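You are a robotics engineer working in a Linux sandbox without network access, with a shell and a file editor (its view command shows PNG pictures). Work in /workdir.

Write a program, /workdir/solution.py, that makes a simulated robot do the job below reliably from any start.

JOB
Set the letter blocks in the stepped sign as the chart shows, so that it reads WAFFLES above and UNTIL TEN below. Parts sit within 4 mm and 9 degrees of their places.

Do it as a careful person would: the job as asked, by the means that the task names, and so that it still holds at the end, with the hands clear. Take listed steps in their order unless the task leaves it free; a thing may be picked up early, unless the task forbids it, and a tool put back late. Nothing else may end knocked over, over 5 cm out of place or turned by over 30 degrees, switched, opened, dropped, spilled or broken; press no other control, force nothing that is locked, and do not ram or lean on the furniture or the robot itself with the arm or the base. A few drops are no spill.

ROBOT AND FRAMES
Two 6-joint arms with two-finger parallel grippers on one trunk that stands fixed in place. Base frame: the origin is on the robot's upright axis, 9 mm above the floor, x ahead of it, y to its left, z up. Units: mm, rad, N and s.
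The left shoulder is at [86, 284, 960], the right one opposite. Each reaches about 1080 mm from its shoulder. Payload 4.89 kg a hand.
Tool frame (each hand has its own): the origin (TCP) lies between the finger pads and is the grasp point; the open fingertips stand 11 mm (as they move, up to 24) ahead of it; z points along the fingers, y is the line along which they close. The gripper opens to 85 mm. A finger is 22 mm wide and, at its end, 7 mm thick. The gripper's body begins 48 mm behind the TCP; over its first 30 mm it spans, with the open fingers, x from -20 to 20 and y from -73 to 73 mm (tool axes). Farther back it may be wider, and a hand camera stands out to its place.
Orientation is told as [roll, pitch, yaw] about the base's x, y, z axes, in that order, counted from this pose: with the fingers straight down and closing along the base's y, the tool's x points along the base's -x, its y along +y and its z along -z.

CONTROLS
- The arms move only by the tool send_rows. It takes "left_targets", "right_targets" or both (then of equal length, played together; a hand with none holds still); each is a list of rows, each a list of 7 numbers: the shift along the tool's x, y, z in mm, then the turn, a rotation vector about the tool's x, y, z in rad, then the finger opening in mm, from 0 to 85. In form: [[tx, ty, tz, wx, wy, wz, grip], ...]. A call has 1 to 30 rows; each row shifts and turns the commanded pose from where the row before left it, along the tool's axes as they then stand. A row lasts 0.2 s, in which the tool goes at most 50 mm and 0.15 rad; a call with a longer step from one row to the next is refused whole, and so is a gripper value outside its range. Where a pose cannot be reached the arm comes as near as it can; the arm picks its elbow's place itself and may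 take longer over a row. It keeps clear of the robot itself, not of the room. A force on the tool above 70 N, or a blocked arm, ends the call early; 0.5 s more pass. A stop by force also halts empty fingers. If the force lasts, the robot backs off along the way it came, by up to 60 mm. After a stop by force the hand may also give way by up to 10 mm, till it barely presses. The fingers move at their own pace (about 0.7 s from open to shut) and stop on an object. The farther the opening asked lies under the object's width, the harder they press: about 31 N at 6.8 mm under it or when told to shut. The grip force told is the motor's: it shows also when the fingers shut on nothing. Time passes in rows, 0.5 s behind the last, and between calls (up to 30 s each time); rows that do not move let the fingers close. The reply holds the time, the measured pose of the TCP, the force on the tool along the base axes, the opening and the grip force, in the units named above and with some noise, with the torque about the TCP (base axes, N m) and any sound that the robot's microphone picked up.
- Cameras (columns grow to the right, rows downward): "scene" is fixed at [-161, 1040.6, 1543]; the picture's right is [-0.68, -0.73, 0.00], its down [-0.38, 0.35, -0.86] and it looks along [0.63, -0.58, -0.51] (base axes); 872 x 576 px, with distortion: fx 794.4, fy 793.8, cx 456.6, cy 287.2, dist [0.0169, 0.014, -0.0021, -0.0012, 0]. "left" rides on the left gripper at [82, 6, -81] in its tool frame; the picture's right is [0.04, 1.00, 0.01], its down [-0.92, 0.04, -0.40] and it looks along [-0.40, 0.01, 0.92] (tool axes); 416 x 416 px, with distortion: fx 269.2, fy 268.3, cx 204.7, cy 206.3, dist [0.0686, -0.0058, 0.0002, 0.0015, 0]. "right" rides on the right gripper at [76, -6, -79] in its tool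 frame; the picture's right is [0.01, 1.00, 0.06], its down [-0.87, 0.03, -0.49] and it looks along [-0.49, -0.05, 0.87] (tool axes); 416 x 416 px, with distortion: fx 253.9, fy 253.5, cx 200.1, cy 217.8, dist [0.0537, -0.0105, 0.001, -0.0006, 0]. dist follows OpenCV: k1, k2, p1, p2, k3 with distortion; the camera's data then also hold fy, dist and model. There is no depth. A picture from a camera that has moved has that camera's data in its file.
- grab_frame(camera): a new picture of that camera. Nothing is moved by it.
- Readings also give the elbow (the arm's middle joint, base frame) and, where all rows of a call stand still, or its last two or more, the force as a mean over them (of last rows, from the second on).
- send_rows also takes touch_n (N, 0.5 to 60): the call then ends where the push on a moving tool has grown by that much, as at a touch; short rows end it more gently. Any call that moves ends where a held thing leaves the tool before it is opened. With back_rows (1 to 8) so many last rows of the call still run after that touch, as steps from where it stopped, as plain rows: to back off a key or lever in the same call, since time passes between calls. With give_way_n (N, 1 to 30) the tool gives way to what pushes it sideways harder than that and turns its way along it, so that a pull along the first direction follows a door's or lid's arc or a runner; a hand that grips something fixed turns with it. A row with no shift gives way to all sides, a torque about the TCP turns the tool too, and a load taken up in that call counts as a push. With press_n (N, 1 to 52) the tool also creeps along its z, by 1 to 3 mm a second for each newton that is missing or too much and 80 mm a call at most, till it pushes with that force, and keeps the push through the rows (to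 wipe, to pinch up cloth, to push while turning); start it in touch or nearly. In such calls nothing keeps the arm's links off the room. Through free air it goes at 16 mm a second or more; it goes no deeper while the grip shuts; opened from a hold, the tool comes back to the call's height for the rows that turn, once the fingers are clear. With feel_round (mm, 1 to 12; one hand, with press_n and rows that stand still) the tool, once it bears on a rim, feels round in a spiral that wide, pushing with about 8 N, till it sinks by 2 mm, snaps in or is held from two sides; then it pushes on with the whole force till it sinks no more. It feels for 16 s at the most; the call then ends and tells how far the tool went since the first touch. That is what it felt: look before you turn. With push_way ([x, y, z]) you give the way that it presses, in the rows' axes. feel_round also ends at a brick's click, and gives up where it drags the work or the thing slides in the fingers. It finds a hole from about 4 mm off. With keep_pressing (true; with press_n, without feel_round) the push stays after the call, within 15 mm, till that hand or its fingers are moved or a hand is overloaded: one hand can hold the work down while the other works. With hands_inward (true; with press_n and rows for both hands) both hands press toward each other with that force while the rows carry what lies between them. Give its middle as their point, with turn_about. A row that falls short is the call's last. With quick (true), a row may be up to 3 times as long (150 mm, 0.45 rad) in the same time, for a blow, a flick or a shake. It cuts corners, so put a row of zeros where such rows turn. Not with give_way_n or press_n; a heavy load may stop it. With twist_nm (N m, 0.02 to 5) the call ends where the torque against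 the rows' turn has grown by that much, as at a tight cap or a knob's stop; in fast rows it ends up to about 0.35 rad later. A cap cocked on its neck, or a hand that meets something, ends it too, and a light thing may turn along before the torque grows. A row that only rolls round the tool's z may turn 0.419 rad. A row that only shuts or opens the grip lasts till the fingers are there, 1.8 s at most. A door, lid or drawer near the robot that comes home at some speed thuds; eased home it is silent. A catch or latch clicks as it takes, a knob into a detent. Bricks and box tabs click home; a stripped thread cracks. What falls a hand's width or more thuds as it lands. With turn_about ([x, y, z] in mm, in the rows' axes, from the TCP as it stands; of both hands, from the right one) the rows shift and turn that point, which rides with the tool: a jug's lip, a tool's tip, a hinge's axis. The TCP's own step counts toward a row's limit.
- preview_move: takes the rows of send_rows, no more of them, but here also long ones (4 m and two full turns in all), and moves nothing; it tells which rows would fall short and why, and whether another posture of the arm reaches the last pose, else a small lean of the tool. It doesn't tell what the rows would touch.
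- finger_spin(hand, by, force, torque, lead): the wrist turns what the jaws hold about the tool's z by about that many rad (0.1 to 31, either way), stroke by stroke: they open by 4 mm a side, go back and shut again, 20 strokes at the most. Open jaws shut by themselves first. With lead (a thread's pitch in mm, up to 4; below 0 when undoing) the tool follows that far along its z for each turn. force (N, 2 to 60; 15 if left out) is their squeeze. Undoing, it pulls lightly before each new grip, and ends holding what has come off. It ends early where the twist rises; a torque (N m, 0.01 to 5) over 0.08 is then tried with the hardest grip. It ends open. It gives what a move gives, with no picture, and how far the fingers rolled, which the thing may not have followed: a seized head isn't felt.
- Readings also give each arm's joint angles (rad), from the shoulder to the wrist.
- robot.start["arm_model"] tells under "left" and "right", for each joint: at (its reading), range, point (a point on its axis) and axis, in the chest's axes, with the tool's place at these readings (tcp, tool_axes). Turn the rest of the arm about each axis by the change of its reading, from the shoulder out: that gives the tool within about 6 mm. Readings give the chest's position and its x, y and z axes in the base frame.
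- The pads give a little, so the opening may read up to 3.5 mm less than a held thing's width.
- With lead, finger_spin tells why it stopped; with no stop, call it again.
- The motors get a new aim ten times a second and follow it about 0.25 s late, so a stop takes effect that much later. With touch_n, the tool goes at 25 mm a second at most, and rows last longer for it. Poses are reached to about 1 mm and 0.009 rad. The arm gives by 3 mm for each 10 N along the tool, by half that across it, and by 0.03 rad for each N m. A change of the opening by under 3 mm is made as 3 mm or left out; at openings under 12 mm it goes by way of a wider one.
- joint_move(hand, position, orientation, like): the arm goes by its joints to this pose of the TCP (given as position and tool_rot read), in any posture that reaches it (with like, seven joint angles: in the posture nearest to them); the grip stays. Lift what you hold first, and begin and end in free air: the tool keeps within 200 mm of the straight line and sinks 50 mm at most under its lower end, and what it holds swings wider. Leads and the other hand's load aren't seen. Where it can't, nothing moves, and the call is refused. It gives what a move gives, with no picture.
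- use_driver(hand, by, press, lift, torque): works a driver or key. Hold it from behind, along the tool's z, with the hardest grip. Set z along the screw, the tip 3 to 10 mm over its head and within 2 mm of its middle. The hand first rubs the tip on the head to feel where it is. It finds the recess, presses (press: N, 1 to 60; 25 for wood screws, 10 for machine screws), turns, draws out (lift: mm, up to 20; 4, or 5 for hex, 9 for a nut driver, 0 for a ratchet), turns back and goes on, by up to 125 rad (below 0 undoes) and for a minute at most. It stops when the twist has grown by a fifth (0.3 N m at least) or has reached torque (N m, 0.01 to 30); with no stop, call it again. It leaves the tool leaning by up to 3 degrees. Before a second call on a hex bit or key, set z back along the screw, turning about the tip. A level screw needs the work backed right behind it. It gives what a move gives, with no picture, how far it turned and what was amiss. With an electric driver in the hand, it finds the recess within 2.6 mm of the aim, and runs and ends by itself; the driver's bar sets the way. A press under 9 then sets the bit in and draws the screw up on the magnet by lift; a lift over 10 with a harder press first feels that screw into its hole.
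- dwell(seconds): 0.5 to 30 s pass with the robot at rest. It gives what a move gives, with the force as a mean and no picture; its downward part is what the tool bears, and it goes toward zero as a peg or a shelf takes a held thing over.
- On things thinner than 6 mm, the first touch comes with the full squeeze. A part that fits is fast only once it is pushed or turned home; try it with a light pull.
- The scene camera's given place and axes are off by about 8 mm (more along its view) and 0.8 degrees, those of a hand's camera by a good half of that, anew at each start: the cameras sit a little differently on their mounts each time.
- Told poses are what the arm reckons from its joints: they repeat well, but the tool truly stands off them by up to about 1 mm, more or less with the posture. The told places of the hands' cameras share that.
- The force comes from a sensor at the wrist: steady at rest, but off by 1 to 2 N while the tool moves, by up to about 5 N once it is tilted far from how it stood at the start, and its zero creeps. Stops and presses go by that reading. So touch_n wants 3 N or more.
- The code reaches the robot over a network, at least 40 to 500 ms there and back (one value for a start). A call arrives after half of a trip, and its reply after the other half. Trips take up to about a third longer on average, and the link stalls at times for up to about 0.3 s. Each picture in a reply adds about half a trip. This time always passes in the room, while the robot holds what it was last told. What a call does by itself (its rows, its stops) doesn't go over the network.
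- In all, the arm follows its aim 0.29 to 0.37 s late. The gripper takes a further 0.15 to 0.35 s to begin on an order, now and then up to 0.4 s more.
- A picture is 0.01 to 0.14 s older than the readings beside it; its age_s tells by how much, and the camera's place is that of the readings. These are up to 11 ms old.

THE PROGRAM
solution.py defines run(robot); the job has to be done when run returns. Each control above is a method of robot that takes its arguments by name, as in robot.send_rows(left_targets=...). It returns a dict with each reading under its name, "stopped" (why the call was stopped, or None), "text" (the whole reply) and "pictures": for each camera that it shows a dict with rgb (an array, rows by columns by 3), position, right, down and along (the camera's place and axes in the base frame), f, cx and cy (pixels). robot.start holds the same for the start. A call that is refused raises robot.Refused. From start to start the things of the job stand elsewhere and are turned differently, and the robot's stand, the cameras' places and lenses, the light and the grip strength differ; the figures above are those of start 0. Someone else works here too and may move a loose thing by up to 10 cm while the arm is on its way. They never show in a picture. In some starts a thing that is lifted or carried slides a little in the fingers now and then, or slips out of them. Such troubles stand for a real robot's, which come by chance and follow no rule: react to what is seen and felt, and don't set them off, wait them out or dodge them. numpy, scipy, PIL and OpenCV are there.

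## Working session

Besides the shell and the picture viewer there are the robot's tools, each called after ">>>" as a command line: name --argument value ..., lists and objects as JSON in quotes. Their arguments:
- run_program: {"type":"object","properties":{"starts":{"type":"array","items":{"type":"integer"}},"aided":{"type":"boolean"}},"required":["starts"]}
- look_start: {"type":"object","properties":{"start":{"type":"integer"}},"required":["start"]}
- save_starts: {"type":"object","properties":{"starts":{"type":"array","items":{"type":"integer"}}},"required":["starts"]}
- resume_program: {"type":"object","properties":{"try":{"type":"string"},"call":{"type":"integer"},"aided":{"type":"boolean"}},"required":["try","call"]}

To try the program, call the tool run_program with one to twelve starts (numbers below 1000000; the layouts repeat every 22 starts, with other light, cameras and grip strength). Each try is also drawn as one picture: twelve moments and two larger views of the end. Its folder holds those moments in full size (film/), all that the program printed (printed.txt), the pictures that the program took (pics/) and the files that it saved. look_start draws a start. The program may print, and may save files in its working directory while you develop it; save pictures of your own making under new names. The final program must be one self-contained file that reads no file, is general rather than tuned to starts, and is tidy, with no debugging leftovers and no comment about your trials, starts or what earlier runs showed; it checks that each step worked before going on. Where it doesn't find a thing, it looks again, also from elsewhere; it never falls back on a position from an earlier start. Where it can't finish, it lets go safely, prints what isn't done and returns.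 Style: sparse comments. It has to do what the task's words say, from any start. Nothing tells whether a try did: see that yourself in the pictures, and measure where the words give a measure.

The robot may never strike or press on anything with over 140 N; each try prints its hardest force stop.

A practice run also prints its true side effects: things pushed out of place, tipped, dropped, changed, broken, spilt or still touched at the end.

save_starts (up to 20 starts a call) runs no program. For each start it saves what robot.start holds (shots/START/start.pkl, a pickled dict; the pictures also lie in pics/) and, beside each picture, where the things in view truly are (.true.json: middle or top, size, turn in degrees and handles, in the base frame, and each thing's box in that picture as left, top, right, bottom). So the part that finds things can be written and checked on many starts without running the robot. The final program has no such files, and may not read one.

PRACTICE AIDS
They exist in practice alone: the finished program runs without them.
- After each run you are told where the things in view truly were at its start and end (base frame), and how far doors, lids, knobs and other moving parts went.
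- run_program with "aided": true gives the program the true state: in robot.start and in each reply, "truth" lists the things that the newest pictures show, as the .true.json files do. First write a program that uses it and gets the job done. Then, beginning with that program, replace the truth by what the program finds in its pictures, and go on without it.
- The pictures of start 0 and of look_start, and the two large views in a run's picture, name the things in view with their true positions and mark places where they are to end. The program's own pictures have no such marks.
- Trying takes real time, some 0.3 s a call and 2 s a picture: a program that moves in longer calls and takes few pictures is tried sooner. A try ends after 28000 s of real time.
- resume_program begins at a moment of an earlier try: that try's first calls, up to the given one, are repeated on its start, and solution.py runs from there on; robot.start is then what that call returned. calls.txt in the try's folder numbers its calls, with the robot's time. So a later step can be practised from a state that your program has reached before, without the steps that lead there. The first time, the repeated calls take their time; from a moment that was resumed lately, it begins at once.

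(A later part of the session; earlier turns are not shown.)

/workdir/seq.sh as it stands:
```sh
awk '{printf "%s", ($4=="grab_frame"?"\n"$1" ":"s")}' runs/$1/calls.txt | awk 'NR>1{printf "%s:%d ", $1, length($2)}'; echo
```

```bash
cd /workdir && cat src/p8_set.py final_run.py
```

```text
# ---------------------------------------------------------------- setting the blocks

class Job(Scene):
    def __init__(self, robot):
        super().__init__(robot)
        self.move = None
        self.doubts = []
        self.tries = Counter()
        self.given_up = set()
        self.shunned = []

    def free_spots(self, block):
        """Well spread spots to put a block down on, the best first, and what speaks against each."""
        spots = self.table.spots(15, 45)
        space = np.min([box.distance(spots) for box in self.things(block) + self.racks + self.shunned], 0)
        reach = np.array([norm((spots - arm.shape.shoulder)[:, :2]) for arm in self.arms])
        costs = ramp(space, 75, 30) + ramp(self.table.inset(spots), 110, 45)
        chosen = []
        for index in np.argsort(costs + reach.sum(0) / 400):
            if space[index] > 34 and (norm(spots[chosen] - spots[index]) > 70).all():
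                chosen.append(index)
        return spots[chosen[:24]], costs[chosen[:24]]

    def planner(self, block, *ignored):
        boxes = {arm: self.furniture(arm) + self.things(block, *ignored) + self.racks for arm in self.arms}
        return Planner(block, boxes, *self.free_spots(block))

    def sight(self, block, view):
        """Makes sure that a loose block is where it is thought to be, and measures it closely."""
        evidence, before = self.evidence([view]), block.frame
        step, _ = climb(lambda steps: np.subtract(*evidence.sums(nudged(before, steps))),
                        np.zeros(3), (1.5, 1.5, 0.08), 2)
        fits = []
        for start in (before, nudged(before, step)):
            block.frame = start
            fits.append((evidence.outlined(block, self.blocks), block.frame))
        support, block.frame = max(fits, key=lambda fit: fit[0])
        distance, angle = difference(before, block.frame)
        log(f"see {distance:.1f} {angle:.2f} {support:.2f}")  # DEV
        if support < (0.75 if evidence.denies(block) else 0.55) or distance > 8 or angle > 0.4:
            self.loose.remove(block)
            self.shunned.append(block.box)
            raise Trouble("a block is not where it was", block.centre)

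    def pick(self, move):
        arm, block = move.arm, move.block
        self.reach(arm, backed_off(nudged(block.frame, move.twist * Z) @ move.grip), move.opening)
        self.sight(block, arm.look())
        self.loose.remove(block)
        tool = nudged(block.frame, move.twist * Z) @ move.grip
        near = shifted(tool, -28 * tool[:3, 2])
        met = arm.send(arm.line(near, 5) + arm.line(tool, 5, near), touch_n=6)
        if not met:
            arm.set_grip(SHUT)
        if met or abs(arm.gap - move.width) > 4:
            self.let_go(arm, max(arm.gap, move.opening) + 3 * (not met))
            raise Trouble("the fingers " + ("met something" if met else "missed a block"), block.centre)
        self.move = move._replace(grip=move.grip @ pose((inverse(tool) @ arm.tool)[:3, 3] * [1, 0, 1]))
        arm.follow(arm.line(lifted(arm.tool)))

    def carry(self, goal):
        """Brings the held block over its goal and looks at how it sits in the fingers."""
        arm, block, grip = self.move.arm, self.move.block, self.move.grip
        points = apply(inverse(grip), grid((-0.32, 0, 0.32), [0], (-0.38, -0.1, 0.15, 0.38)) * block.size)
        self.reach(arm, lifted(goal @ grip), load=np.column_stack([points, np.full(len(points), 8.0)]))
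        if not arm.holds:
            raise Trouble("a block slipped out", arm.tool[:3, 3])
        view = arm.look()
        self.move = self.move._replace(grip=block.held(view, grip, arm.gap))
        return view

    @staticmethod
    def let_go(arm, opening):
        arm.set_grip(opening)
        clear = shifted(arm.tool, -25 * arm.tool[:3, 2])
        arm.send(arm.line(clear, 13) + arm.line(backed_off(arm.tool), 20, clear))

    def put_down(self, goal):
        view = self.carry(goal)
        arm, block, tool = self.move.arm, self.move.block, goal @ self.move.grip
        points = grid(*goal[:2, 3:] + np.arange(-26, 27, 4), [self.table.height])
        pale, seen = view.at(view.pale, points)
        covered = np.sum(seen & (pale > 0.5) & ~hidden(self.things() + self.racks + [block.box], view.eye, points, 6))
        log(f"cov {covered}")  # DEV
        if covered > 15:
            self.shunned.append(Box(goal, block.size / 2))
            raise Trouble("something lies where a block was to go", goal[:3, 3])
        near = shifted(tool, 10 * Z)
        arm.send(arm.line(near, 5) + arm.line(shifted(tool, -8 * Z), 1.5, near), touch_n=4)
        log(f"down {(arm.tool - tool)[2, 3]:.1f}")  # DEV
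        if (arm.tool - tool)[2, 3] > 22 or not arm.holds:
            raise Trouble("a block could not be put down", goal[:3, 3])
        block.frame = goal
        self.loose.append(block)
        self.let_go(arm, self.move.width + Planner.PLAY)
        self.sight(block, arm.look())

    def set_aside(self):
        """Puts a block that is still in the fingers on a free spot."""
        if not (self.move and self.move.arm.holds):
            return False
        self.move.arm.rise()
        if self.move.arm.holds:
            self.tries["aside"] += 1
            self.put_down(self.planner(self.move.block).aside(self.move, self.tries["aside"] - 1))
        self.tries["aside"] = 0
        return True

    @staticmethod
    def work_in(arm, home):
        """Lowers the held block into its pocket, trying all round if it lands on the rim; tells whether it is in.

        A block that has slid down in the fingers stops early, but the rim stops it earlier still.
        """
        shifts = grid(np.arange(-3, 4) * 1.5, np.arange(-2, 3) * 1.1)
        shifts = shifts[np.argsort(norm(shifts / (1.5 + 2 * norm(home[:2, 2]), 1)))[:17]]
        shifts = shifts @ np.array([np.cross(Z, home[:3, 1]), home[:3, 1]])
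        top, lift, stops, drop = (arm.tool - home)[2, 3], [], [], POCKET[2] * 2 / 3
        for shift in shifts:
            shift = next((tried for tried, stop in zip(shifts, stops) if stop < max(stops) - drop), shift)
            above = shifted(home, shift + top * Z)
            arm.send(lift + [above] + arm.line(shifted(home, shift - 2 * Z), 1.5, above), touch_n=10)
            height = (arm.tool - home)[2, 3]
            log(f"in {height:.1f}")  # DEV
            stops.append(height)
            inside = height < max(POCKET[2] - 5, max(stops) - drop)
            if inside and arm.holds and height > 2.5:
                arm.send([arm.tool] * 8, press_n=9, push_way=(-home[2, :3]).tolist())
            if inside or not arm.holds or height > POCKET[2] + drop:
                return inside
            top = height + POCKET[2] + 2
            lift = [shifted(arm.tool, (top - height) * Z)] * 2
        return False

    def aim(self, view, least):
        held = Box(view.tool @ inverse(self.move.grip), self.move.block.size / 2)
        if not self.track_sign(view, least, [held]):
            raise Trouble("the sign is no longer where it was")

    def insert(self, index):
        arm, block = self.move.arm, self.move.block
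        for _ in range(2):
            self.aim(self.carry(self.sign.seat(index)), 0.55 if self.tries[index] < 3 else 0.3)
            above = shifted(self.sign.seat(index) @ self.move.grip, (POCKET[2] + 7) * Z)
            arm.follow(arm.line(above, 5, shifted(above, (arm.tool - above)[2, 3] * Z)), touch_n=6)
            self.aim(arm.look(), 0.3)
            if self.work_in(arm, self.sign.seat(index) @ self.move.grip):
                break
            arm.rise()
        else:
            raise Trouble("a block would not go into its pocket", arm.tool[:3, 3])
        self.used_pockets.add(index)
        self.let_go(arm, self.move.width + Planner.PLAY)
        block.frame = self.sign.seat(index)
        support = self.evidence([arm.look()]).outlined(block, self.blocks)
        log(f"ok {support:.2f}")  # DEV
        block.frame = self.sign.seat(index)
        if support < 0.4:
            self.loose.append(Block(block.frame, block.size))
            raise Trouble("a block did not stay in its pocket", block.centre)
        self.seated[index] = block

    def transfer(self, move, index=None):
        log(f"\n#{len(SPY.calls)} {move.block.letter}{index} {move.arm.name[0]} c{move.cost:.1f} w{move.width:.0f} t{np.degrees(np.arccos(-0.9999 * (move.goal @ move.grip)[2, 2])):.0f} tw{move.twist} {'F' if move.final else move.goal[:2, 3].round()}")  # DEV
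        self.pick(move)
        if move.final and index is not None:
            self.insert(index)
        else:
            self.put_down(move.goal)

    def next_pockets(self):
        """The open pockets of the low row, else of the high one, whose blocks bar the hand from the low row."""
        pockets = [index for index in self.open_pockets() if index not in self.given_up]
        return [index for index in pockets if index < len(LINES[0])] or pockets

    def is_clear(self, index):
        """Whether no loose block lies in or over a pocket."""
        shaft = Box(shifted(self.sign.seat(index), 20 * Z), BLOCK * self.sign.scale / 2 + 20 * Z)
        return all(sunk(block.frame[None], block.size, [shaft]) < 1 for block in self.loose)

    def suiting(self, *pockets):
        letters = {POCKETS[index][0] for index in pockets if self.tries[index] < 15}
        return [block for block in self.loose if block.letter in letters]

    def fill(self):
        """Moves a block into a pocket, or to a place from which it can go there."""
        for index in sorted(filter(self.is_clear, self.next_pockets()), key=lambda index: self.tries[index] // 5):
            moves = [self.planner(block).to_pocket(self.sign.seat(index)) for block in self.suiting(index)]
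            if any(moves):
                self.tries[index] += 1
                self.transfer(min(filter(None, moves), key=lambda move: move.cost), index)
                return True
        return False

    def stand_free(self, blocks):
        """Moves the first of some blocks that can be taken to a free spot, and reads it there."""
        for block in blocks:
            move = self.tries[block] < 3 and self.planner(block).to_view()
            if move:
                self.tries[block] += 1
                self.transfer(move)
                self.views = []
                self.read_blocks([block])
                return True
        return False

    def on_sign(self):
        return [block for block in self.loose if self.sign.boxes()[0].hides(block.centre, block.centre - 200 * Z)]

    def maybe_needed(self):
        return self.unread() if self.lacking() else []

    def clear_sign(self):
        return self.stand_free(self.on_sign())

    def turn_unread(self):
        return self.stand_free(self.maybe_needed())

    def make_room(self):
        """Moves a block that is needed later out of the way of one that can't be taken."""
        needed = self.suiting(*self.open_pockets())
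        for index in filter(self.is_clear, self.next_pockets()):
            for block in self.suiting(index):
                others = sorted(needed, key=lambda other: norm(other.centre - block.centre))[1:7]
                groups = (others[count::-1] for count in range(len(others)))
                in_the_way = (group for group in groups if self.planner(block, *group).to_pocket(self.sign.seat(index)))
                if self.stand_free(next(in_the_way, [])):
                    return True
        return False

    def take_back(self):
        """Counts the blocks round one that is stuck on the sign as not set, so that they are taken out."""
        for block in self.on_sign() if self.open_pockets() and self.tries["back"] < 3 else ():
            around = sorted(self.seated, key=lambda index: norm(self.seated[index].centre - block.centre))[:7]
            for group in (around[:count + 1] for count in range(len(around))):
                if self.planner(block, *map(self.seated.get, group)).to_view():
                    self.tries["back"] += 1
                    self.loose += map(self.seated.pop, group)
                    return True
        return False

    def slides(self, block):
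        """The shifts along the table that nothing stands in the way of."""
        ways = turn((self.sign.state[3] + np.arange(48)[:, None] * np.pi / 24) * Z) @ X
        shifts = ways[:, None] * np.arange(0, 250, 8)[:, None]
        depths = sunk(shifted(block.frame, shifts.reshape(-1, 3)), block.size, self.things(block) + self.racks)
        free = depths.reshape(len(ways), -1) < min(depths[0] + 0.5, 4)
        free &= self.table.inset(block.centre + shifts) >= min(self.table.inset(block.centre) - 1, 50)
        return shifts[:, 3::3][np.logical_and.accumulate(free, 1)[:, 3::3]]

    def drag(self, block, arm, tool, shift):
        log(f"\n#{len(SPY.calls)} DRAG {block.letter} {arm.name[0]}", block.centre.round(), shift.round(), tool[:3, 2])  # DEV
        before = block.centre
        self.reach(arm, backed_off(tool), OPEN)
        self.sight(block, arm.look())
        self.loose.remove(block)
        self.doubts += [block.centre, block.centre + shift]
        tool = shifted(tool, block.centre - before)
        near = shifted(tool, 12 * Z)
        arm.set_grip(SHUT)
        push = max(6 + arm.force[2], 1)
        met = arm.send(arm.line(near, 5) + arm.line(shifted(tool, -6 * Z), 1.5, near), touch_n=4)
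        log(f"met {(arm.tool - tool)[2, 3]:.1f}", arm.force)  # DEV
        if met and (arm.tool - tool)[2, 3] < 10:
            arm.send([arm.tool] * 4 + arm.line(shifted(arm.tool, shift), max(4, norm(shift) / 25)),
                     press_n=push, push_way=(-tool[2, :3]).tolist())
            log(SPY.last["stopped"], arm.force, (arm.tool - tool)[:3, 3])  # DEV
        arm.rise()

    def drag_out(self):
        """Drags a fallen block that the fingers can't get round over the table to where they can."""
        for block in self.suiting(*self.next_pockets()) + self.maybe_needed():
            fallen = block.box.corners()[:, 2].min() < self.table.height + 3 and abs(block.frame[2, 2]) < 0.99
            shifts = self.slides(block) if fallen and self.tries["drag", len(self.seated)] < 6 else []
            plan = len(shifts) and self.planner(block).drag(shifts)
            if plan:
                self.tries["drag", len(self.seated)] += 1
                self.drag(block, *plan)
                return True
        return False

    def search(self):
        """Looks over the whole table again; if that has not helped, gives up the pockets in hand."""
        if not self.next_pockets():
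            return False
        self.tries["search", len(self.seated)] += 1
        if self.tries["search", len(self.seated)] > 2:
            self.given_up.update(self.next_pockets())
        else:
            self.loose = []
            self.survey_afresh()
        return True

    def read_back(self):
        """Reads the sign afresh; what is plainly not as it should be counts as not set."""
        self.tries["reading"] += 1
        if self.tries["reading"] > 3:
            return False
        self.views = []
        self.seated = {index: Block(self.sign.seat(index), block.size) for index, block in self.seated.items()}
        self.read_blocks(list(self.seated.values()))
        evidence, fits = self.evidence(self.views), {index: copy.copy(block) for index, block in self.seated.items()}
        supports = {index: evidence.outlined(block, [*fits.values(), *self.loose]) for index, block in fits.items()}
        doubtful = [index for index, block in fits.items()
                    if (not self.sits_in(block, index) if block.letter else 0 < supports[index] < 0.4)]
        log("\nback", "".join(b.letter or "?" for _, b in sorted(self.seated.items())), len(self.views), doubtful, f"{min(supports.values(), default=0):.2f}", np.max([difference(b.frame, self.sign.seat(i)) for i, b in fits.items()], 0))  # DEV
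        if len(doubtful) > 3 and self.tries["reading"] == 1:
            self.sign_lost = True
            return True
        for index in doubtful:
            self.loose.append(self.seated.pop(index))
            self.inspect(self.loose[-1].centre, self.loose[-1])
        self.read_blocks(self.on_sign())
        self.note_seated()
        return len(self.seated) < len(fits)

    def look_again(self):
        """Looks for the sign if it has moved, and over the places where something went amiss."""
        if self.sign_lost:
            self.find_sign_again()
        elif self.doubts:
            self.survey_afresh(self.doubts)
            self.doubts = []
        else:
            return False
        return True

    def work(self):
        """Again and again takes the first step that has something to do."""
        self.find_furniture()
        self.survey()
        log(len(self.views), "views", "".join(sorted(b.letter or "?" for b in self.loose)))  # DEV
        surveyed(self)  # DEV
        steps = (self.set_aside, self.look_again, self.clear_sign, self.fill, self.turn_unread, self.make_room,
                 self.drag_out, self.take_back, self.search, self.read_back)
        setbacks = 0
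        for _ in range(150):
            try:
                if setbacks > 7 or not any(step() for step in steps):
                    return
                setbacks = 0
            except Exception as trouble:
                print("Setback:", trouble)
                assert isinstance(trouble, Trouble)  # DEV
                self.doubts += getattr(trouble, "places", [])
                setbacks += 1

    def withdraw(self):
        """Puts down what is still held and takes both hands away from the work."""
        for step, *arguments in [(self.set_aside,)] * 3 + [(self.park, arm) for arm in self.arms] * 2:
            try:
                step(*arguments)
            except Trouble as trouble:
                print("While withdrawing:", trouble)
def run(robot):
    job = Job(robot)
    try:
        job.work()
    except Exception as trouble:
        print("Stopped:", trouble)
    if job.sign:
        job.withdraw()
    text = "".join("_" if index in job.open_pockets() else letter for index, (letter, _) in enumerate(POCKETS))
    below, above = text[:len(LINES[0])], text[len(LINES[0]):]
    print("Not done:" if "_" in text else "Done:", f"the sign reads {above} above and {below} below.")
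```

```bash
cd /workdir && cat src/p6_arm.py; cat dev_run.py dev_spy.py; sh seq.sh 037_start2027
```

```text
# ---------------------------------------------------------------- moving an arm

OPEN, SHUT = 85.0, 0.0


class Arm:
    FINGER_SPARE, HAND_SPARE = 1.0, 6.0

    def __init__(self, robot, name):
        self.robot, self.name = robot, name
        self.shape = Kinematics(robot.start["arm_model"][name], np.array(robot.start["chest position"]))
        self.camera, self.told_shoulder = Camera(), self.shape.shoulder
        self.note(robot.start)
        self.grip, self.link_spare = OPEN, 12.0
        self.view = self.look()
        self.window = ndimage.binary_erosion(self.view.clear, iterations=25)
        self.told_mount = inverse(self.tool) @ self.view.told
        lens, along = self.told_mount[:3, 3], self.told_mount[:3, 2]
        self.hand_balls = np.array(
            [(0, y, -68, 22) for y in (-25, 0, 25)] + [(0, y, -92, 26) for y in (-22, 22)]
            + [(0, 0, z, 41) for z in (-112, -135)] + [(-44, y, z, 19) for y in (-10, 10) for z in (-104, -124)]
            + [(*(lens - 14 * along), 24), (*(lens * 0.7 - 50 * Z), 16)], float)

    @property
    def mount(self):
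        return self.told_mount @ self.camera.mount(self.camera.correction)

    @property
    def posture(self):
        return self.shape.solve(self.tool)[0]

    @property
    def holds(self):
        return self.grip == SHUT and self.gap > 5

    def note(self, reply):
        axes = Rotation.from_euler("xyz", reply[self.name + "_tool_rot"]).as_matrix() @ FINGERS_DOWN
        self.tool = pose(reply[self.name + "_position"] + self.camera.correction[6:], axes)
        self.shape.shoulder = self.told_shoulder + self.camera.correction[6:]
        self.gap = float(reply[self.name + "_finger_gap"])
        self.force = np.array(reply[self.name + "_contact_force"], float)

    def look(self):
        picture = self.robot.grab_frame(camera=self.name)["pictures"][self.name]
        return View(picture, self.camera, self.tool, self.gap)

    def balls(self, postures, gap, load=None):
        """Centres and radii, with room to spare, of balls for the hand with its load and for the links."""
        groups = [finger_balls(gap) + [0, 0, 0, self.FINGER_SPARE], self.hand_balls + [0, 0, 0, self.HAND_SPARE]]
        hand = np.vstack(groups if load is None else groups + [load])
        links, radii = self.shape.link_balls(postures)
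        return (apply(self.shape.tool_pose(postures), hand[:, :3]), hand[:, 3]), (links, radii + self.link_spare)

    def clearance(self, postures, boxes, gap, load=None):
        """The room that the hand and the links have in each posture."""
        return np.array([room(*balls, boxes) for balls in self.balls(postures, gap, load)])

    def outline(self, posture):
        """Boxes round the arm in a posture, for the other arm to keep off."""
        axes = turn(posture[0] * Z)
        return [Box.between(pose(axes=axes), (centres @ axes - radii[:, None]).min(0) - 10,
                            (centres @ axes + radii[:, None]).max(0) + 10)
                for centres, radii in self.balls(posture, OPEN)]

    def send(self, tools, grip=None, **options):
        """Sends one row for each pose and tells why the arm stopped, if it did."""
        self.grip = self.grip if grip is None else float(np.clip(grip, SHUT, OPEN))
        for first in range(0, len(tools), 30):
            part = np.array([self.tool, *tools[first:first + 30]])
            steps = inverse(part[:-1]) @ part[1:]
            rows = np.column_stack([steps[:, :3, 3], Rotation.from_matrix(steps[:, :3, :3]).as_rotvec(),
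                                    np.full(len(steps), self.grip)])
            try:
                reply = self.robot.send_rows(**{self.name + "_targets": rows.tolist()}, **options)
            except self.robot.Refused as refusal:
                raise Trouble(f"a move was refused: {refusal}") from None
            self.note(reply)
            if reply["stopped"]:
                return reply["stopped"]
        return None

    def line(self, goal, step=25.0, start=None):
        """Poses along a straight line, drawn in where they are out of reach."""
        start = self.tool if start is None else start
        swing = Rotation.from_matrix(start[:3, :3].T @ goal[:3, :3]).as_rotvec()
        shift = goal[:3, 3] - start[:3, 3]
        count = int(max(norm(shift) / step, norm(swing) / 0.13)) + 1
        shares = np.arange(1, count + 1)[:, None] / count
        tools = pose(start[:3, 3] + shares * shift, start[:3, :3] @ turn(shares * swing))
        return list(self.shape.tool_pose(self.shape.solve(tools)[0]))

    def follow(self, tools, grip=None, **options):
        """Goes through poses in free air and makes sure that the hand has arrived."""
        way = [self.tool, *tools]
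        stopped = self.send(tools, grip, **options)
        if stopped and "blocked" in stopped:
            passed = np.argmin([np.dot(difference(self.tool, tool), (1, 300)) for tool in way])
            back = way[max(passed - 1, 0)::-1]
            self.send(self.line(back[0]) + back)
            self.link_spare += 15
        elif not stopped and norm(self.force) > 15:
            # Rows count from the commanded pose, which lies beyond what the hand has met.
            met, self.tool = self.tool, tools[-1]
            stopped = self.send(self.line(met)) or "it met something"
        distance, angle = difference(self.tool, tools[-1])
        if not stopped and (distance > 3 or angle > 0.03):
            self.send([self.tool] * 3)
            distance, angle = difference(self.tool, tools[-1])
        if stopped or distance > 8 or angle > 0.08:
            why = stopped.split(";")[0].split(": ")[-1] if stopped else "it fell short"
            raise Trouble(f"the {self.name} hand stopped: {why}", self.tool[:3, 3])

    def rise(self):
        """Lifts the hand off whatever it touches."""
        self.send(self.line(lifted(self.tool), 15))

        self.send([self.tool] * 2, opening)

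    def route(self, goal, boxes, gap, load=None):
        """Tool poses along a clear way to a posture, or None."""
        start = self.posture
        ends = self.clearance(np.array([start, goal]), boxes, gap, load)
        rises = [np.array([0, -up - back / 2, back, 0, 0, 0])
                 for back in (0, 0.5, 1.0) for up in (0, 0.05, 0.1, 0.18, 0.3)]
        pairs = sorted(itertools.product(rises, repeat=2), key=lambda pair: -pair[0][1] - pair[1][1])
        for first, second in pairs:
            corners = [start, start + first, goal + second, goal]
            postures = np.vstack([start] + [self.leg(a, b) for a, b in zip(corners, corners[1:]) if (a != b).any()])
            tools = self.shape.tool_pose(postures)
            if (postures[:, 1] < min(-0.6, start[1])).any() or (postures[:, 2] > 2.7).any():
                continue
            travel = np.concatenate([[0], np.cumsum(norm(np.diff(tools[:, :3, 3], axis=0)))])
            wanted = np.minimum(ends[0, 0] + 0.15 * travel, ends[0, 1] + 0.15 * (travel[-1] - travel))
            hand, links = self.clearance(postures, boxes, gap, load)
            if (hand >= np.minimum(20, wanted) - 2).all() and links.min() >= min(0, ends[1].min()) - 3:
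                return list(tools[2::2]) + [tools[-1]]
        return None

    def leg(self, start, end):
        """Postures from one to another, two for each row, with a halt at the end."""
        shares = np.linspace(0, 1, 13)
        tools = self.shape.tool_pose(start + shares[:, None] * (end - start))
        steps = inverse(tools[:-1]) @ tools[1:]
        effort = np.maximum(norm(steps[:, :3, 3]) / 42, Rotation.from_matrix(steps[:, :3, :3]).magnitude() / 0.135)
        effort = np.concatenate([[0], np.cumsum(np.maximum(effort, np.abs(end - start)[:3].max() / 12 / 0.14))])
        shares = np.interp(np.linspace(0, effort[-1], 2 * int(effort[-1] + 1) + 1), effort, shares)
        return start + np.concatenate([shares[1:], [1, 1]])[:, None] * (end - start)

    def viewpoints(self, target, distances, slants):
        """Camera poses that show a point and that the arm can take, with their postures."""
        rows = grid(np.arange(16) * np.pi / 8, np.radians(slants), np.arange(10) * np.pi / 5, (0, 0.35), distances)
        axes = turn(rows[:, :1] * Z) @ turn(rows[:, 1:2] * Y) @ turn(rows[:, 2:3] * Z) @ FINGERS_DOWN
        cameras = pose(target - rows[:, 4:] * axes[:, :, 2], axes @ turn(rows[:, 3:4] * X))
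        tools = cameras @ inverse(self.mount)
        postures, fine = self.shape.solve(tools)
        elbow, pitch, roll = postures[:, 2:5].T
        fine &= (tools[:, 2, 2] < -0.5) & (elbow > 0.3) & (pitch < 0.5) & (np.abs(roll) < 0.8)
        return cameras[fine], postures[fine]

    def would_show(self, cameras, points):
        """Whether each point would be well inside the picture from each camera pose, with the fingers open."""
        local = apply(inverse(cameras), points)
        return (local[..., 2] > 50) & (sample(self.window, self.view.pixels(local)) > 0.5)


# ---------------------------------------------------------------- planning how to move a block

LIFT = 65.0
Move = namedtuple("Move", "cost block arm grip width opening twist goal final")


def lifted(tools):
    return shifted(tools, LIFT * Z)


def backed_off(tools):
    along = tools[..., :3, 2]
    return shifted(tools, -LIFT * along + 40 * (1 + along[..., 2:]) * Z)


class Planner:
    """Finds a chain of moves that brings a block to a goal, by way of free places on the table if need be."""

    PLAY = 11.0
    RESTS = pose(axes=turn(np.pi / 2 * np.array([0 * X, Y, -Y, X, -X, 2 * Y])))

    def __init__(self, block, boxes, spots, spot_costs):
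        self.block, self.size, self.boxes, self.spots, self.spot_costs = block, block.size, boxes, spots, spot_costs
        self.free_standing = abs(block.frame[2, 2]) > 0.99 and block.centre[2] - spots[0, 2] < self.size[2] / 2 + 3
        usual = list(self.usual_grips())
        if not np.isfinite(self.adopt(usual)).any() and not self.free_standing:
            odd = list(self.odd_grips())
            self.adopt(usual + [odd[index] for index in np.argsort(self.adopt(odd))[:40]])

    def usual_grips(self):
        """Rows of the fingertips' middle, their way, the closing axis, a cost and whether they may come askew."""
        size, axis = self.size, np.eye(3)
        for (closing, entry), side, tilt in itertools.product(
                itertools.permutations(range(3), 2), (1, -1), np.radians(np.arange(-60, 61, 7.5))):
            along = turn(tilt * axis[closing]) @ axis[entry] * -side
            tip = side * size / 2 * axis[entry] + along * (20 - 7 * abs(tilt))
            beyond = tip * np.sign(along) + 11 * np.abs(np.cross(axis[closing], along)) - (size / 2 - 2.5)
            tip -= np.sign(along) * np.maximum(beyond, 0) * (np.abs(along) > 0.45)
            cost = (0.6, 0.0, 1.0)[closing] + 0.4 * (entry != 2 or side != 1)
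            yield tip, along, closing, cost, cost == 0
        # Grips on an upper corner reach farthest.
        for side, tilt in itertools.product((1, -1), np.radians(np.arange(30, 57, 3.75))):
            along = turn(side * tilt * Y) @ -Z
            yield size * (side / 4, 0, 0.5) + along * (17 - 7 * tilt), along, 1, 1.6, True

    def odd_grips(self):
        """Shallow grips all round the block, for where only a part of it can be got at."""
        for closing, axis in enumerate(np.eye(3)):
            halves = (self.size / 2 - ROUNDING) * (1 - axis)
            face = grid(*[np.arange(0.5 - half, half) if half else [0] for half in halves])
            for along in turn(np.arange(48)[:, None] * np.pi / 24 * axis) @ np.roll(axis, 1):
                across = np.cross(axis, along)
                for aside, area in itertools.product(np.arange(-27, 28, 2), (45, 80, 140)):
                    depths = np.sort(face[np.abs(face @ across - aside) < 11] @ along)
                    if len(depths) > area and depths[area] - depths[0] < 14:
                        yield aside * across + depths[area] * along, along, closing, 1 + 100 / area, False

    def adopt(self, rows):
        """Takes these grips, each both ways round, as the ones to plan with, and tells what each costs at present."""
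        tips, alongs, closing, self.grip_costs, self.twistable = (np.repeat(column, 2, 0) for column in zip(*rows))
        ways, self.widths = np.eye(3)[closing] * np.tile([[1], [-1]], (len(rows), 1)), self.size[closing]
        axes = np.stack([np.cross(ways, alongs), ways, alongs], -1)
        self.grips = pose(tips - fingertip(self.widths)[:, None] * alongs, axes)
        costs = np.min([self.costs(arm, self.block.frame[None])[0] for arm in self.boxes], 0) + self.grip_costs
        return costs.reshape(-1, 2).min(1)

    def opening(self, width, twist):
        return min(OPEN, width + self.PLAY + self.size[0] * abs(np.sin(twist)))

    def strain(self, arm, tools, width, opening):
        """How awkward it is to take hold or let go in each tool pose; endless where it can't be done."""
        costs = np.arccos(np.clip(-tools[:, 2, 2], -1, 1))
        for poses, gap, short in ((tools, opening, -1.5), (tools, width, 0), (shifted(tools, 20 * Z), width, -0.5),
                                  (shifted(tools, -25 * tools[:, :3, 2]), opening, 1),
                                  (lifted(tools), width, 25), (backed_off(tools), opening, 25)):
            postures, fine = arm.shape.solve(poses, short)
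            costs[~fine] = np.inf
            fine = np.isfinite(costs)
            if fine.any():
                hand, links = arm.clearance(postures[fine], self.boxes[arm], gap)
                costs[fine] += np.where(np.minimum(hand, links) > 0, 0.08, np.inf) * (
                    0.01 + 2 * ramp(hand, 8, 0) + 2 * ramp(links, 40, 0) + ramp(postures[fine, 2], 0.5, 0.16)
                    + ramp(np.abs(postures[fine, 5]), 2.6, 2.95))
        return costs

    def costs(self, arm, frames, wanted=True, twist=0.0):
        """The strain of each wanted grip on a block in each pose."""
        tools = frames[:, None] @ self.grips
        costs = np.full(tools.shape[:2], np.inf)
        for width in self.size:
            chosen = wanted & (self.widths == width) & (tools[..., 2, 2] < -0.45) & (np.abs(tools[..., 2, 1]) < 0.75)
            if chosen.any():
                costs[chosen] = self.strain(arm, tools[chosen], width, self.opening(width, twist))
        return costs

    def places(self, count, rests):
        """Block poses on the first free spots, and what speaks against each."""
        rows = grid(range(len(self.spots[:count])), np.arange(12) * np.pi / 6, range(rests))
        numbers, rests = rows[:, 0].astype(int), self.RESTS[rows[:, 2].astype(int)]
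        frames = flat_pose(*self.spots[numbers].T, rows[:, 1]) @ rests
        return shifted(frames, np.abs(rests[:, 2, :3]) @ self.size[:, None] / 2 * Z), self.spot_costs[numbers]

    def to_pocket(self, seat):
        ends = {arm: self.costs(arm, seat[None], self.grip_costs == 0) for arm in self.boxes}
        best = min(end.min() for end in ends.values())
        ends = {arm: np.where(end < best + 0.45, 2 * end, np.inf) for arm, end in ends.items()}
        return self.first_move(seat[None], ends, True)

    def to_places(self, goals, costs):
        return self.first_move(goals, {arm: self.costs(arm, goals) + costs[:, None] for arm in self.boxes}, False)

    def to_view(self):
        """Toward a place where the block stands upright and faces the robot."""
        goals, costs = self.places(12, 1)
        return self.to_places(goals, costs + goals[:, 0, 3] / 200 - goals[:, 0, 1])

    def aside(self, move, skip):
        """A goal for a block that is already held, on none of the first spots that are to be skipped."""
        goals, costs = self.places(24, 6)
        costs = costs + self.strain(move.arm, goals @ move.grip, move.width, move.opening) + 2 * (goals[:, 2, 2] < 0.9)
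        goals, costs = goals.reshape(len(self.spots), -1, 4, 4), costs.reshape(len(self.spots), -1)
        spots = np.flatnonzero(costs.min(1) < costs.min() + 1.5)
        if not len(spots):
            raise Trouble("there is no room to put a block down")
        spot = spots[skip % len(spots)]
        return goals[spot, np.argmin(costs[spot])]

    def drag(self, shifts):
        """An arm, a pose of its shut fingertips on the block and a shift after which it can be taken, or None."""
        frame = self.block.frame
        grips = sum(np.isfinite(self.costs(arm, shifted(frame, shifts))).sum(1) for arm in self.boxes)
        order = np.argsort(norm(shifts) / 60 - np.log1p(np.minimum(grips, 20)))
        top = np.eye(3)[np.argmax(np.abs(frame[2, :3]))]
        points = np.unique(grid(*[(-0.25, 0, 0.25)] * 3) * (1 - top), axis=0) + top * np.sign(frame[2, :3]) / 2
        rows = grid(np.arange(16) * np.pi / 8, np.radians((3, 13, 23, 33, 45)), np.arange(4) * np.pi / 2)
        axes = turn(rows[:, :1] * Z) @ turn(rows[:, 1:2] * Y) @ turn(rows[:, 2:] * Z) @ FINGERS_DOWN
        lowest = -np.sign(axes[:, 2].round(3)) * (11, 7.5, fingertip(SHUT))
        tools = (pose(apply(frame, points * self.size)[:, None], axes) @ pose(-lowest)).reshape(-1, 4, 4)
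        off_centre = np.repeat(norm(points), len(axes))
        starts = {arm: self.strain(arm, tools, SHUT, SHUT) + 3 * off_centre for arm in self.boxes}
        for shift, (arm, costs) in itertools.product(shifts[order[grips[order] > 0][:80]], starts.items()):
            fine = np.flatnonzero(np.isfinite(costs))
            for share in np.linspace(1, 0, int(norm(shift) / 15) + 1, endpoint=False):
                if len(fine):
                    fine = fine[np.isfinite(self.strain(arm, shifted(tools[fine], share * shift), SHUT, SHUT))]
            if len(fine):
                return arm, tools[fine[np.argmin(costs[fine])]], shift
        return None

    def first_move(self, goals, ends, exact):
        """The first move of the shortest chain; ends holds each arm's strain for each goal and grip.

        Fingers that come askew turn a standing block as they shut. That extends the reach but is not exact.
        """
        block = self.block
        twists = sorted(np.arange(-6, 7) / 8, key=abs) if self.free_standing else [0.0]
        picks = {arm: self.grip_costs + np.vstack([
            self.costs(arm, nudged(block.frame, twist * Z)[None], self.twistable | (twist == 0), twist) + 8 * abs(twist)
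            for twist in twists]) for arm in self.boxes}
        tables = {}
        for stage, (count, rests) in enumerate([(24, 1), (9, 6), (9, 6), (9, 6), (0, 0)]):
            moves = []
            for arm, end in ends.items():
                totals = picks[arm] + end.min(0)
                if exact and stage == 0:
                    totals[int(block.frame[2, 2] > 0.9999):] = np.inf
                twist, grip = np.unravel_index(np.argmin(totals), totals.shape)
                width = self.widths[grip]
                moves.append(Move(totals.min(), block, arm, self.grips[grip], width, self.opening(width, twists[twist]),
                                  twists[twist], goals[np.argmin(end[:, grip])], stage == 0))
            move = min(moves, key=lambda move: move.cost)
            if np.isfinite(move.cost):
                return move
            if not count or not all(np.isfinite(list(costs.values())).any() for costs in (picks, ends)):
                return None
            goals, costs = self.places(count, rests)
            if rests not in tables:
                tables[rests] = {arm: self.costs(arm, goals) for arm in self.boxes}
            onward = np.min([(table + self.grip_costs + ends[arm].min(0)).min(1)
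                             for arm, table in tables[rests].items()], 0)
            ends = {arm: table + (onward + costs + 3)[:, None] for arm, table in tables[rests].items()}


LOG=[]
def log(*a): LOG.append(' '.join(map(str,a))+' ')
_print=print
def print(*a): log('\n!!',f'#{len(SPY.calls)}',*a); _print(f'#{len(SPY.calls)}',*[str(x).replace('; the commanded pose is now the measured one','')[-70:] for x in a])
class Done(BaseException): pass
def surveyed(j):
    def b(o,drop=()): return {k:v for k,v in o.__dict__.items() if k not in drop}
    if type(SPY.r).__name__!='Replay':
        pickle.dump(dict(table=b(j.table),chart=b(j.chart,['views']),sign=j.sign.state,racks=[(r.frame,r.half) for r in j.racks],blocks=[(x.frame,x.size,x.odds) for x in j.loose]),open('scene.pkl','wb'))
    HOOK(j)
def HOOK(j): pass
def run(robot):
    global SPY,job
    SPY=Spy(robot)
    try:
        job=Job(SPY); job.work(); job.withdraw()
        print('open',job.open_pockets(),'cpu',round(time.process_time()))
    except Done: pass
    except Exception: traceback.print_exc(file=sys.stdout)
    SPY.save(); open('log.txt','w').write(''.join(LOG)+'\n')
import pickle, time, traceback, sys
np.set_printoptions(precision=2, suppress=True, linewidth=200)
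def bare(r):
    r=dict(r); r['pictures']={k:{a:b for a,b in p.items() if a!='rgb'} for k,p in r.get('pictures',{}).items()}; return r
class Spy:
    def __init__(s, robot):
        s.r=robot; s.start=robot.start; s.Refused=robot.Refused; s.calls=[]; s.last=robot.start
    def send_rows(s, **k):
        s.last=s.r.send_rows(**k); s.calls.append(('send',k,bare(s.last)))
        if 'short' in s.last['text']: print('SHORT',len(s.calls),[l for l in s.last['text'].split('\n') if 'short' in l])
        return s.last
    def grab_frame(s, camera):
        r=s.r.grab_frame(camera=camera); s.calls.append(('grab',camera,bare(r))); return r
    def save(s):
        if type(s.r).__name__!='Replay': pickle.dump((bare(s.start),s.calls),open('calls.pkl','wb'))
1:0 2:1 4:1 6:1 8:1 10:2 13:1 15:1 17:2 20:1 22:2 25:2 28:1 30:1 32:2 35:1 37:1 39:2 42:2 45:2 48:1 50:1 52:1 54:2 57:2 60:2 63:1 65:1 67:1 69:1 71:1 73:1 75:4 80:1 82:3 86:1 88:4 93:1 95:3 99:1 101:4 106:1 108:3 112:1 114:4 119:1 121:3 125:1 127:4 132:1 134:3 138:1 140:4 145:1 147:3 151:2 154:4 159:3 163:1 165:2 168:4 173:1 175:3 179:1 181:2 184:1 186:1 188:1 190:1 192:1 194:1 196:2 199:1 201:2 204:1 206:1 208:1 210:2 213:1 215:1 217:1 219:1 221:1 223:2 226:1 228:1 230:1 232:3 236:1 238:2 241:1 243:1 245:1 247:1 249:1 251:1 253:1 255:1 257:2 260:2 263:1 265:2 268:1 270:2 273:1 275:2 278:2 281:1 283:1 285:2 288:1 290:1 292:1 294:1 296:1 298:1 300:1 302:2 305:4 310:3 314:2 317:4 322:1 324:3 328:1 330:4 335:1 337:3 341:2 344:4 349:1 351:3 355:1 357:4 362:3 366:1 368:4 373:1 375:3 379:1 381:4 386:1 388:3 392:1 394:4 399:3 403:1 405:4 410:1 412:3 416:2 419:4 424:1 426:3 430:1 432:4 437:1 439:3 443:1 445:1 447:1 
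```

```bash
cd /workdir && cp solution.py solution_037.py && rm -rf src_bak_037 && cp -r src src_bak_037 && cp final_run.py src_bak_037/ && python3 build.py dev_spy.py dev_run.py && cat scene.py replay.py reach.py | head -120; sed -n 1,262p src/p1_base.py | grep -n "class Kinematics" -A75
```

```text
import pickle,glob
from util import *
import lib
from lib import *
lib.log=lambda *a:None
class Stub:
    class Refused(Exception): pass
    def __init__(s,n): s.start=start(n)
    def grab_frame(s,camera): return {'pictures':{camera:s.start['pictures'][camera]}}
def job(n):
    S=pickle.load(open(f'/workdir/scenes/{n}.pkl','rb'))
    j=Job(Stub(n%22))
    j.table=Table.__new__(Table);j.table.__dict__=S['table'];j.chart=Chart.__new__(Chart);j.chart.__dict__=S['chart']
    j.sign=Sign(S['sign']);j.racks=[Box(*r) for r in S['racks']]
    for f,s,o in S['blocks']:
        b=Block(f,s);b.odds=o;j.loose.append(b)
    return j
"""replay a recorded run through a solution file: python3 replay.py RUN [own]"""
import sys,importlib.util
from calls import *
class End(BaseException): pass
class Replay:
    class Refused(Exception): pass
    def __init__(s,run,stop=None): s.start,s.C=load(run);s.i=0;s.stop=stop or len(s.C)
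    def nxt(s,kind):
        if s.i>=s.stop: raise End('end')
        c=s.C[s.i];s.i+=1
        if c[0]!=kind: raise End(f'diverged at {s.i}')
        return c
    def send_rows(s,**k):
        c=s.nxt('send')
        for n in k:
            if 'targets' in n and (n not in c[1] or np.shape(k[n])!=np.shape(c[1][n]) or np.abs(np.subtract(k[n],c[1][n])).max()>3): raise End(f'rows differ at {s.i}')
        return c[2]
    def grab_frame(s,camera): return s.nxt('grab')[2]
def replay(run,stop=None,own=True):
    spec=importlib.util.spec_from_file_location('sol',f'/workdir/runs/{run}/solution.py' if own else '/workdir/solution.py');m=importlib.util.module_from_spec(spec);spec.loader.exec_module(m)
    import os;os.chdir('/workdir/tmp')
    try: m.run(Replay(run,stop))
    except End as e: print(e)
    os.chdir('/workdir')
    return m
import json,numpy as np
from scipy.spatial.transform import Rotation as Ro
def truth(s):
    th={}
    for c in ['scene','left','right']:
        for t in json.load(open(f'/workdir/shots/{s}/pics/000_{c}.true.json'))['things']:
            th[(t['name'],tuple(t.get('centre',t.get('top'))))]=t
    return [t for t in th.values() if 'sign' in t['name']][0],[t for t in th.values() if 'block' in t['name']]
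def ext(side,p,z):
    S=np.array([60,420*side,960.]);W=p-242*z-S
    r=np.hypot(W[0],W[1]);h=np.arctan2(W[1],W[0])+side*np.arcsin(134/r)
    n=np.array([-np.sin(h),np.cos(h),0]);d=np.cross(z,n);d/=np.linalg.norm(d)
    V=W-100*d+134*side*n
    return np.linalg.norm(V)
def rng(p,u,lim=812):
    o=[]
    for side in (1,-1):
        ok=[t for t in range(-60,61,5) if ext(side,p,np.sin(np.radians(t))*u+np.cos(np.radians(t))*np.array([0,0,-1]))<lim]
        o.append(min(ok,key=abs) if ok else None)
    return o
if __name__=='__main__':
  for s in range(22):
    sg,bl=truth(s)
    k=sg['size'][0]/340; a=np.radians(sg['yaw']);u=np.array([np.cos(a),np.sin(a),0]);v=np.array([-u[1],u[0],0])
    z0=sg['foot_top_z'][0]
    c=np.array(sg['centre']);c[2]=z0
    f=lambda o:'/'.join('x' if t is None else str(t) for t in o)
    print(s,'up ',' '.join(f(rng(c+k*(u*36*(i-3)+v*27+[0,0,90]),u)) for i in range(7)),'| low',' '.join(f(rng(c+k*(u*36*(i-4)-v*27+[0,0,60]),u)) for i in range(9)))
    out=[]
    for b in bl:
        a=np.radians(b['yaw']);u=np.array([np.cos(a),np.sin(a),0]);v=np.array([-u[1],u[0],0])
        p=np.array(b['centre'])+[0,0,20]
        o=rng(p,u)
        if 0 not in o: out.append(f"{b['name'][7]}:{f(o)}(e{f(rng(p,v))})")
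    print('      far blocks',' '.join(out))
202:class Kinematics:
203-    """Postures are (heading, shoulder, elbow, wrist pitch from level, wrist roll, spin)."""
204-
205-    LEAST_ELBOW = 0.11
206-    MOST_SPIN = 2.95
207-
208-    def __init__(self, model, chest):
209-        points, axes = np.array(model["point"]), np.array(model["axis"])
210-        across = axes[1]
211-        self.shoulder = points[0] + chest
212-        self.upper = norm(np.cross(points[3] - points[1], across))
213-        self.fore = norm(np.cross(points[4] - points[3], across))
214-        self.offset = (points[5] - points[0]) @ across
215-        self.wrist = norm(np.cross(points[6] - points[5], axes[6]))
216-        self.tool = abs((points[5] - model["tcp"]) @ axes[6])
217-        self.span = (self.upper + self.fore) * np.cos(self.LEAST_ELBOW / 2)
218-
219-    def chain(self, postures):
220-        """Tool poses, the joints (elbow and three at the wrist) and the arm's sideways axis."""
221-        head, lift, elbow, pitch, roll, spin = np.moveaxis(np.asarray(postures)[..., None], -2, 0)
222-        out, across = np.cos(head) * X + np.sin(head) * Y, np.cos(head) * Y - np.sin(head) * X
223-        axes = turn(head * Z) @ turn(pitch * Y) @ turn(roll * X) @ turn(spin * Z) @ FINGERS_DOWN
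224-        first = self.shoulder + self.upper * (np.sin(lift) * out + np.cos(lift) * Z)
225-        second = first + self.fore * (np.sin(lift + elbow) * out + np.cos(lift + elbow) * Z)
226-        third = second + self.offset * across
227-        fourth = third + self.wrist * (np.cos(pitch) * out - np.sin(pitch) * Z)
228-        return pose(fourth + self.tool * axes[..., 2], axes), (first, second, third, fourth), across
229-
230-    def tool_pose(self, postures):
231-        return self.chain(postures)[0]
232-
233-    def solve(self, tools, short=0.0):
234-        """The postures nearest to tool poses, and whether each can be taken and falls short by no more than that."""
235-        along = tools[..., :3, 2]
236-        centre = tools[..., :3, 3] - self.tool * along - self.shoulder
237-        head = heading(centre) - np.arcsin(np.clip(self.offset / norm(centre[..., :2]), -1, 1))
238-        rest = turn(-head[..., None] * Z) @ tools[..., :3, :3] @ FINGERS_DOWN
239-        pitch = np.arctan2(rest[..., 0, 2], rest[..., 2, 2])
240-        roll = -np.arcsin(np.clip(rest[..., 1, 2], -1, 1))
241-        spin = np.arctan2(rest[..., 1, 0], rest[..., 1, 1])
242-        out = centre[..., 0] * np.cos(head) + centre[..., 1] * np.sin(head) - self.wrist * np.cos(pitch)
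243-        up = centre[..., 2] + self.wrist * np.sin(pitch)
244-        cosine = (out ** 2 + up ** 2 - self.upper ** 2 - self.fore ** 2) / (2 * self.upper * self.fore)
245-        elbow = np.arccos(np.clip(cosine, -1, np.cos(self.LEAST_ELBOW)))
246-        lift = np.arctan2(out, up) - np.arctan2(self.fore * np.sin(elbow), self.upper + self.fore * np.cos(elbow))
247-        fine = ((np.hypot(out, up) < self.span + short) & (out > 150) & (elbow < 2.6) & (lift > -0.6)
248-                & (np.abs(spin) < self.MOST_SPIN) & (np.abs(roll) < 1.1) & (pitch < 0.9) & (pitch > -1.3))
249-        return np.stack([head, lift, elbow, pitch, roll, spin], -1), fine
250-
251-    def link_balls(self, postures):
252-        """Centres (postures, n, 3) and radii of balls that stand for the arm's links."""
253-        tools, (elbow, second, third, fourth), across = self.chain(postures)
254-        inward, along = np.sign(self.offset) * across, tools[..., :3, 2]
255-        ahead = (fourth - third) / self.wrist
256-        balls = [(elbow + (second - elbow) * share, 48) for share in np.linspace(0.15, 1, 8)]
257-        balls += [(elbow, 52), (elbow + 135 * inward, 68), (second - 15 * inward, 48), (second + 65 * inward, 44)]
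258-        balls += [(third + step * ahead, 47) for step in (-20, 15, 50)]
259-        balls += [(fourth + step * along, 46) for step in (-20, 15, 50, 85)]
260-        return np.stack([centre for centre, _ in balls], -2), np.array([radius for _, radius in balls], float)
261-
262-
```

>>> run_program --starts '[2027]' --aided true

```text
start 2027: the program ran to its end; ended at 984 s after 402 calls; force stops 0; side effects: none; picture: runs/038_start2027/film.png
truly, at the start (base frame, mm): stepped sign middle [861.0, 282.0, 761.0], turned -69.0 degrees; letter n block middle [711.0, 208.0, 754.0], turned 29.0 degrees; letter f block middle [1016.0, 526.0, 754.0], turned -7.0 degrees; letter s block middle [886.0, 634.0, 754.0], turned -129.0 degrees; letter f block middle [911.0, 422.0, 754.0], turned 102.0 degrees; letter l block middle [625.0, 406.0, 754.0], turned -102.0 degrees; letter w block middle [674.0, 669.0, 754.0], turned -50.0 degrees; letter t block middle [675.0, 275.0, 754.0], turned 101.0 degrees; letter t block middle [727.0, 353.0, 754.0], turned -82.0 degrees; letter a block middle [727.0, -150.0, 754.0], turned 88.0 degrees; letter n block middle [920.0, -167.0, 754.0], turned 39.0 degrees; letter l block middle [1006.0, 50.0, 754.0], turned -86.0 degrees; letter e block middle [768.0, 235.0, 754.0], turned -106.0 degrees; letter i block middle [1072.0, -90.0, 754.0], turned -138.0 degrees; letter u block middle [759.0, -63.0, 754.0], turned -103.0 degrees; letter e block middle [862.0, 74.0, 754.0], turned 89.0 degrees
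truly, at the end (base frame, mm): stepped sign middle [861.0, 282.0, 761.0], turned -69.0 degrees; letter n block middle [888.0, 140.0, 768.0], turned -68.0 degrees; letter f block middle [872.0, 324.0, 801.0], turned -69.0 degrees; letter s block middle [925.0, 192.0, 801.0], turned -68.0 degrees; letter f block middle [885.0, 291.0, 801.0], turned -68.0 degrees; letter l block middle [836.0, 272.0, 768.0], turned -68.0 degrees; letter w block middle [846.0, 391.0, 801.0], turned -68.0 degrees; letter t block middle [862.0, 206.0, 768.0], turned -68.0 degrees; letter t block middle [810.0, 339.0, 768.0], turned -68.0 degrees; letter a block middle [859.0, 358.0, 801.0], turned -69.0 degrees; letter n block middle [797.0, 372.0, 768.0], turned -68.0 degrees; letter l block middle [898.0, 258.0, 801.0], turned -69.0 degrees; letter e block middle [875.0, 173.0, 768.0], turned -68.0 degrees; letter i block middle [1072.0, -90.0, 754.0], turned -138.0 degrees; letter u block middle [784.0, 404.0, 768.0], turned -69.0 degrees; letter e block middle [911.0, 225.0, 801.0], turned -68.0 degrees
#402 open [np.int64(3)] cpu 137
```

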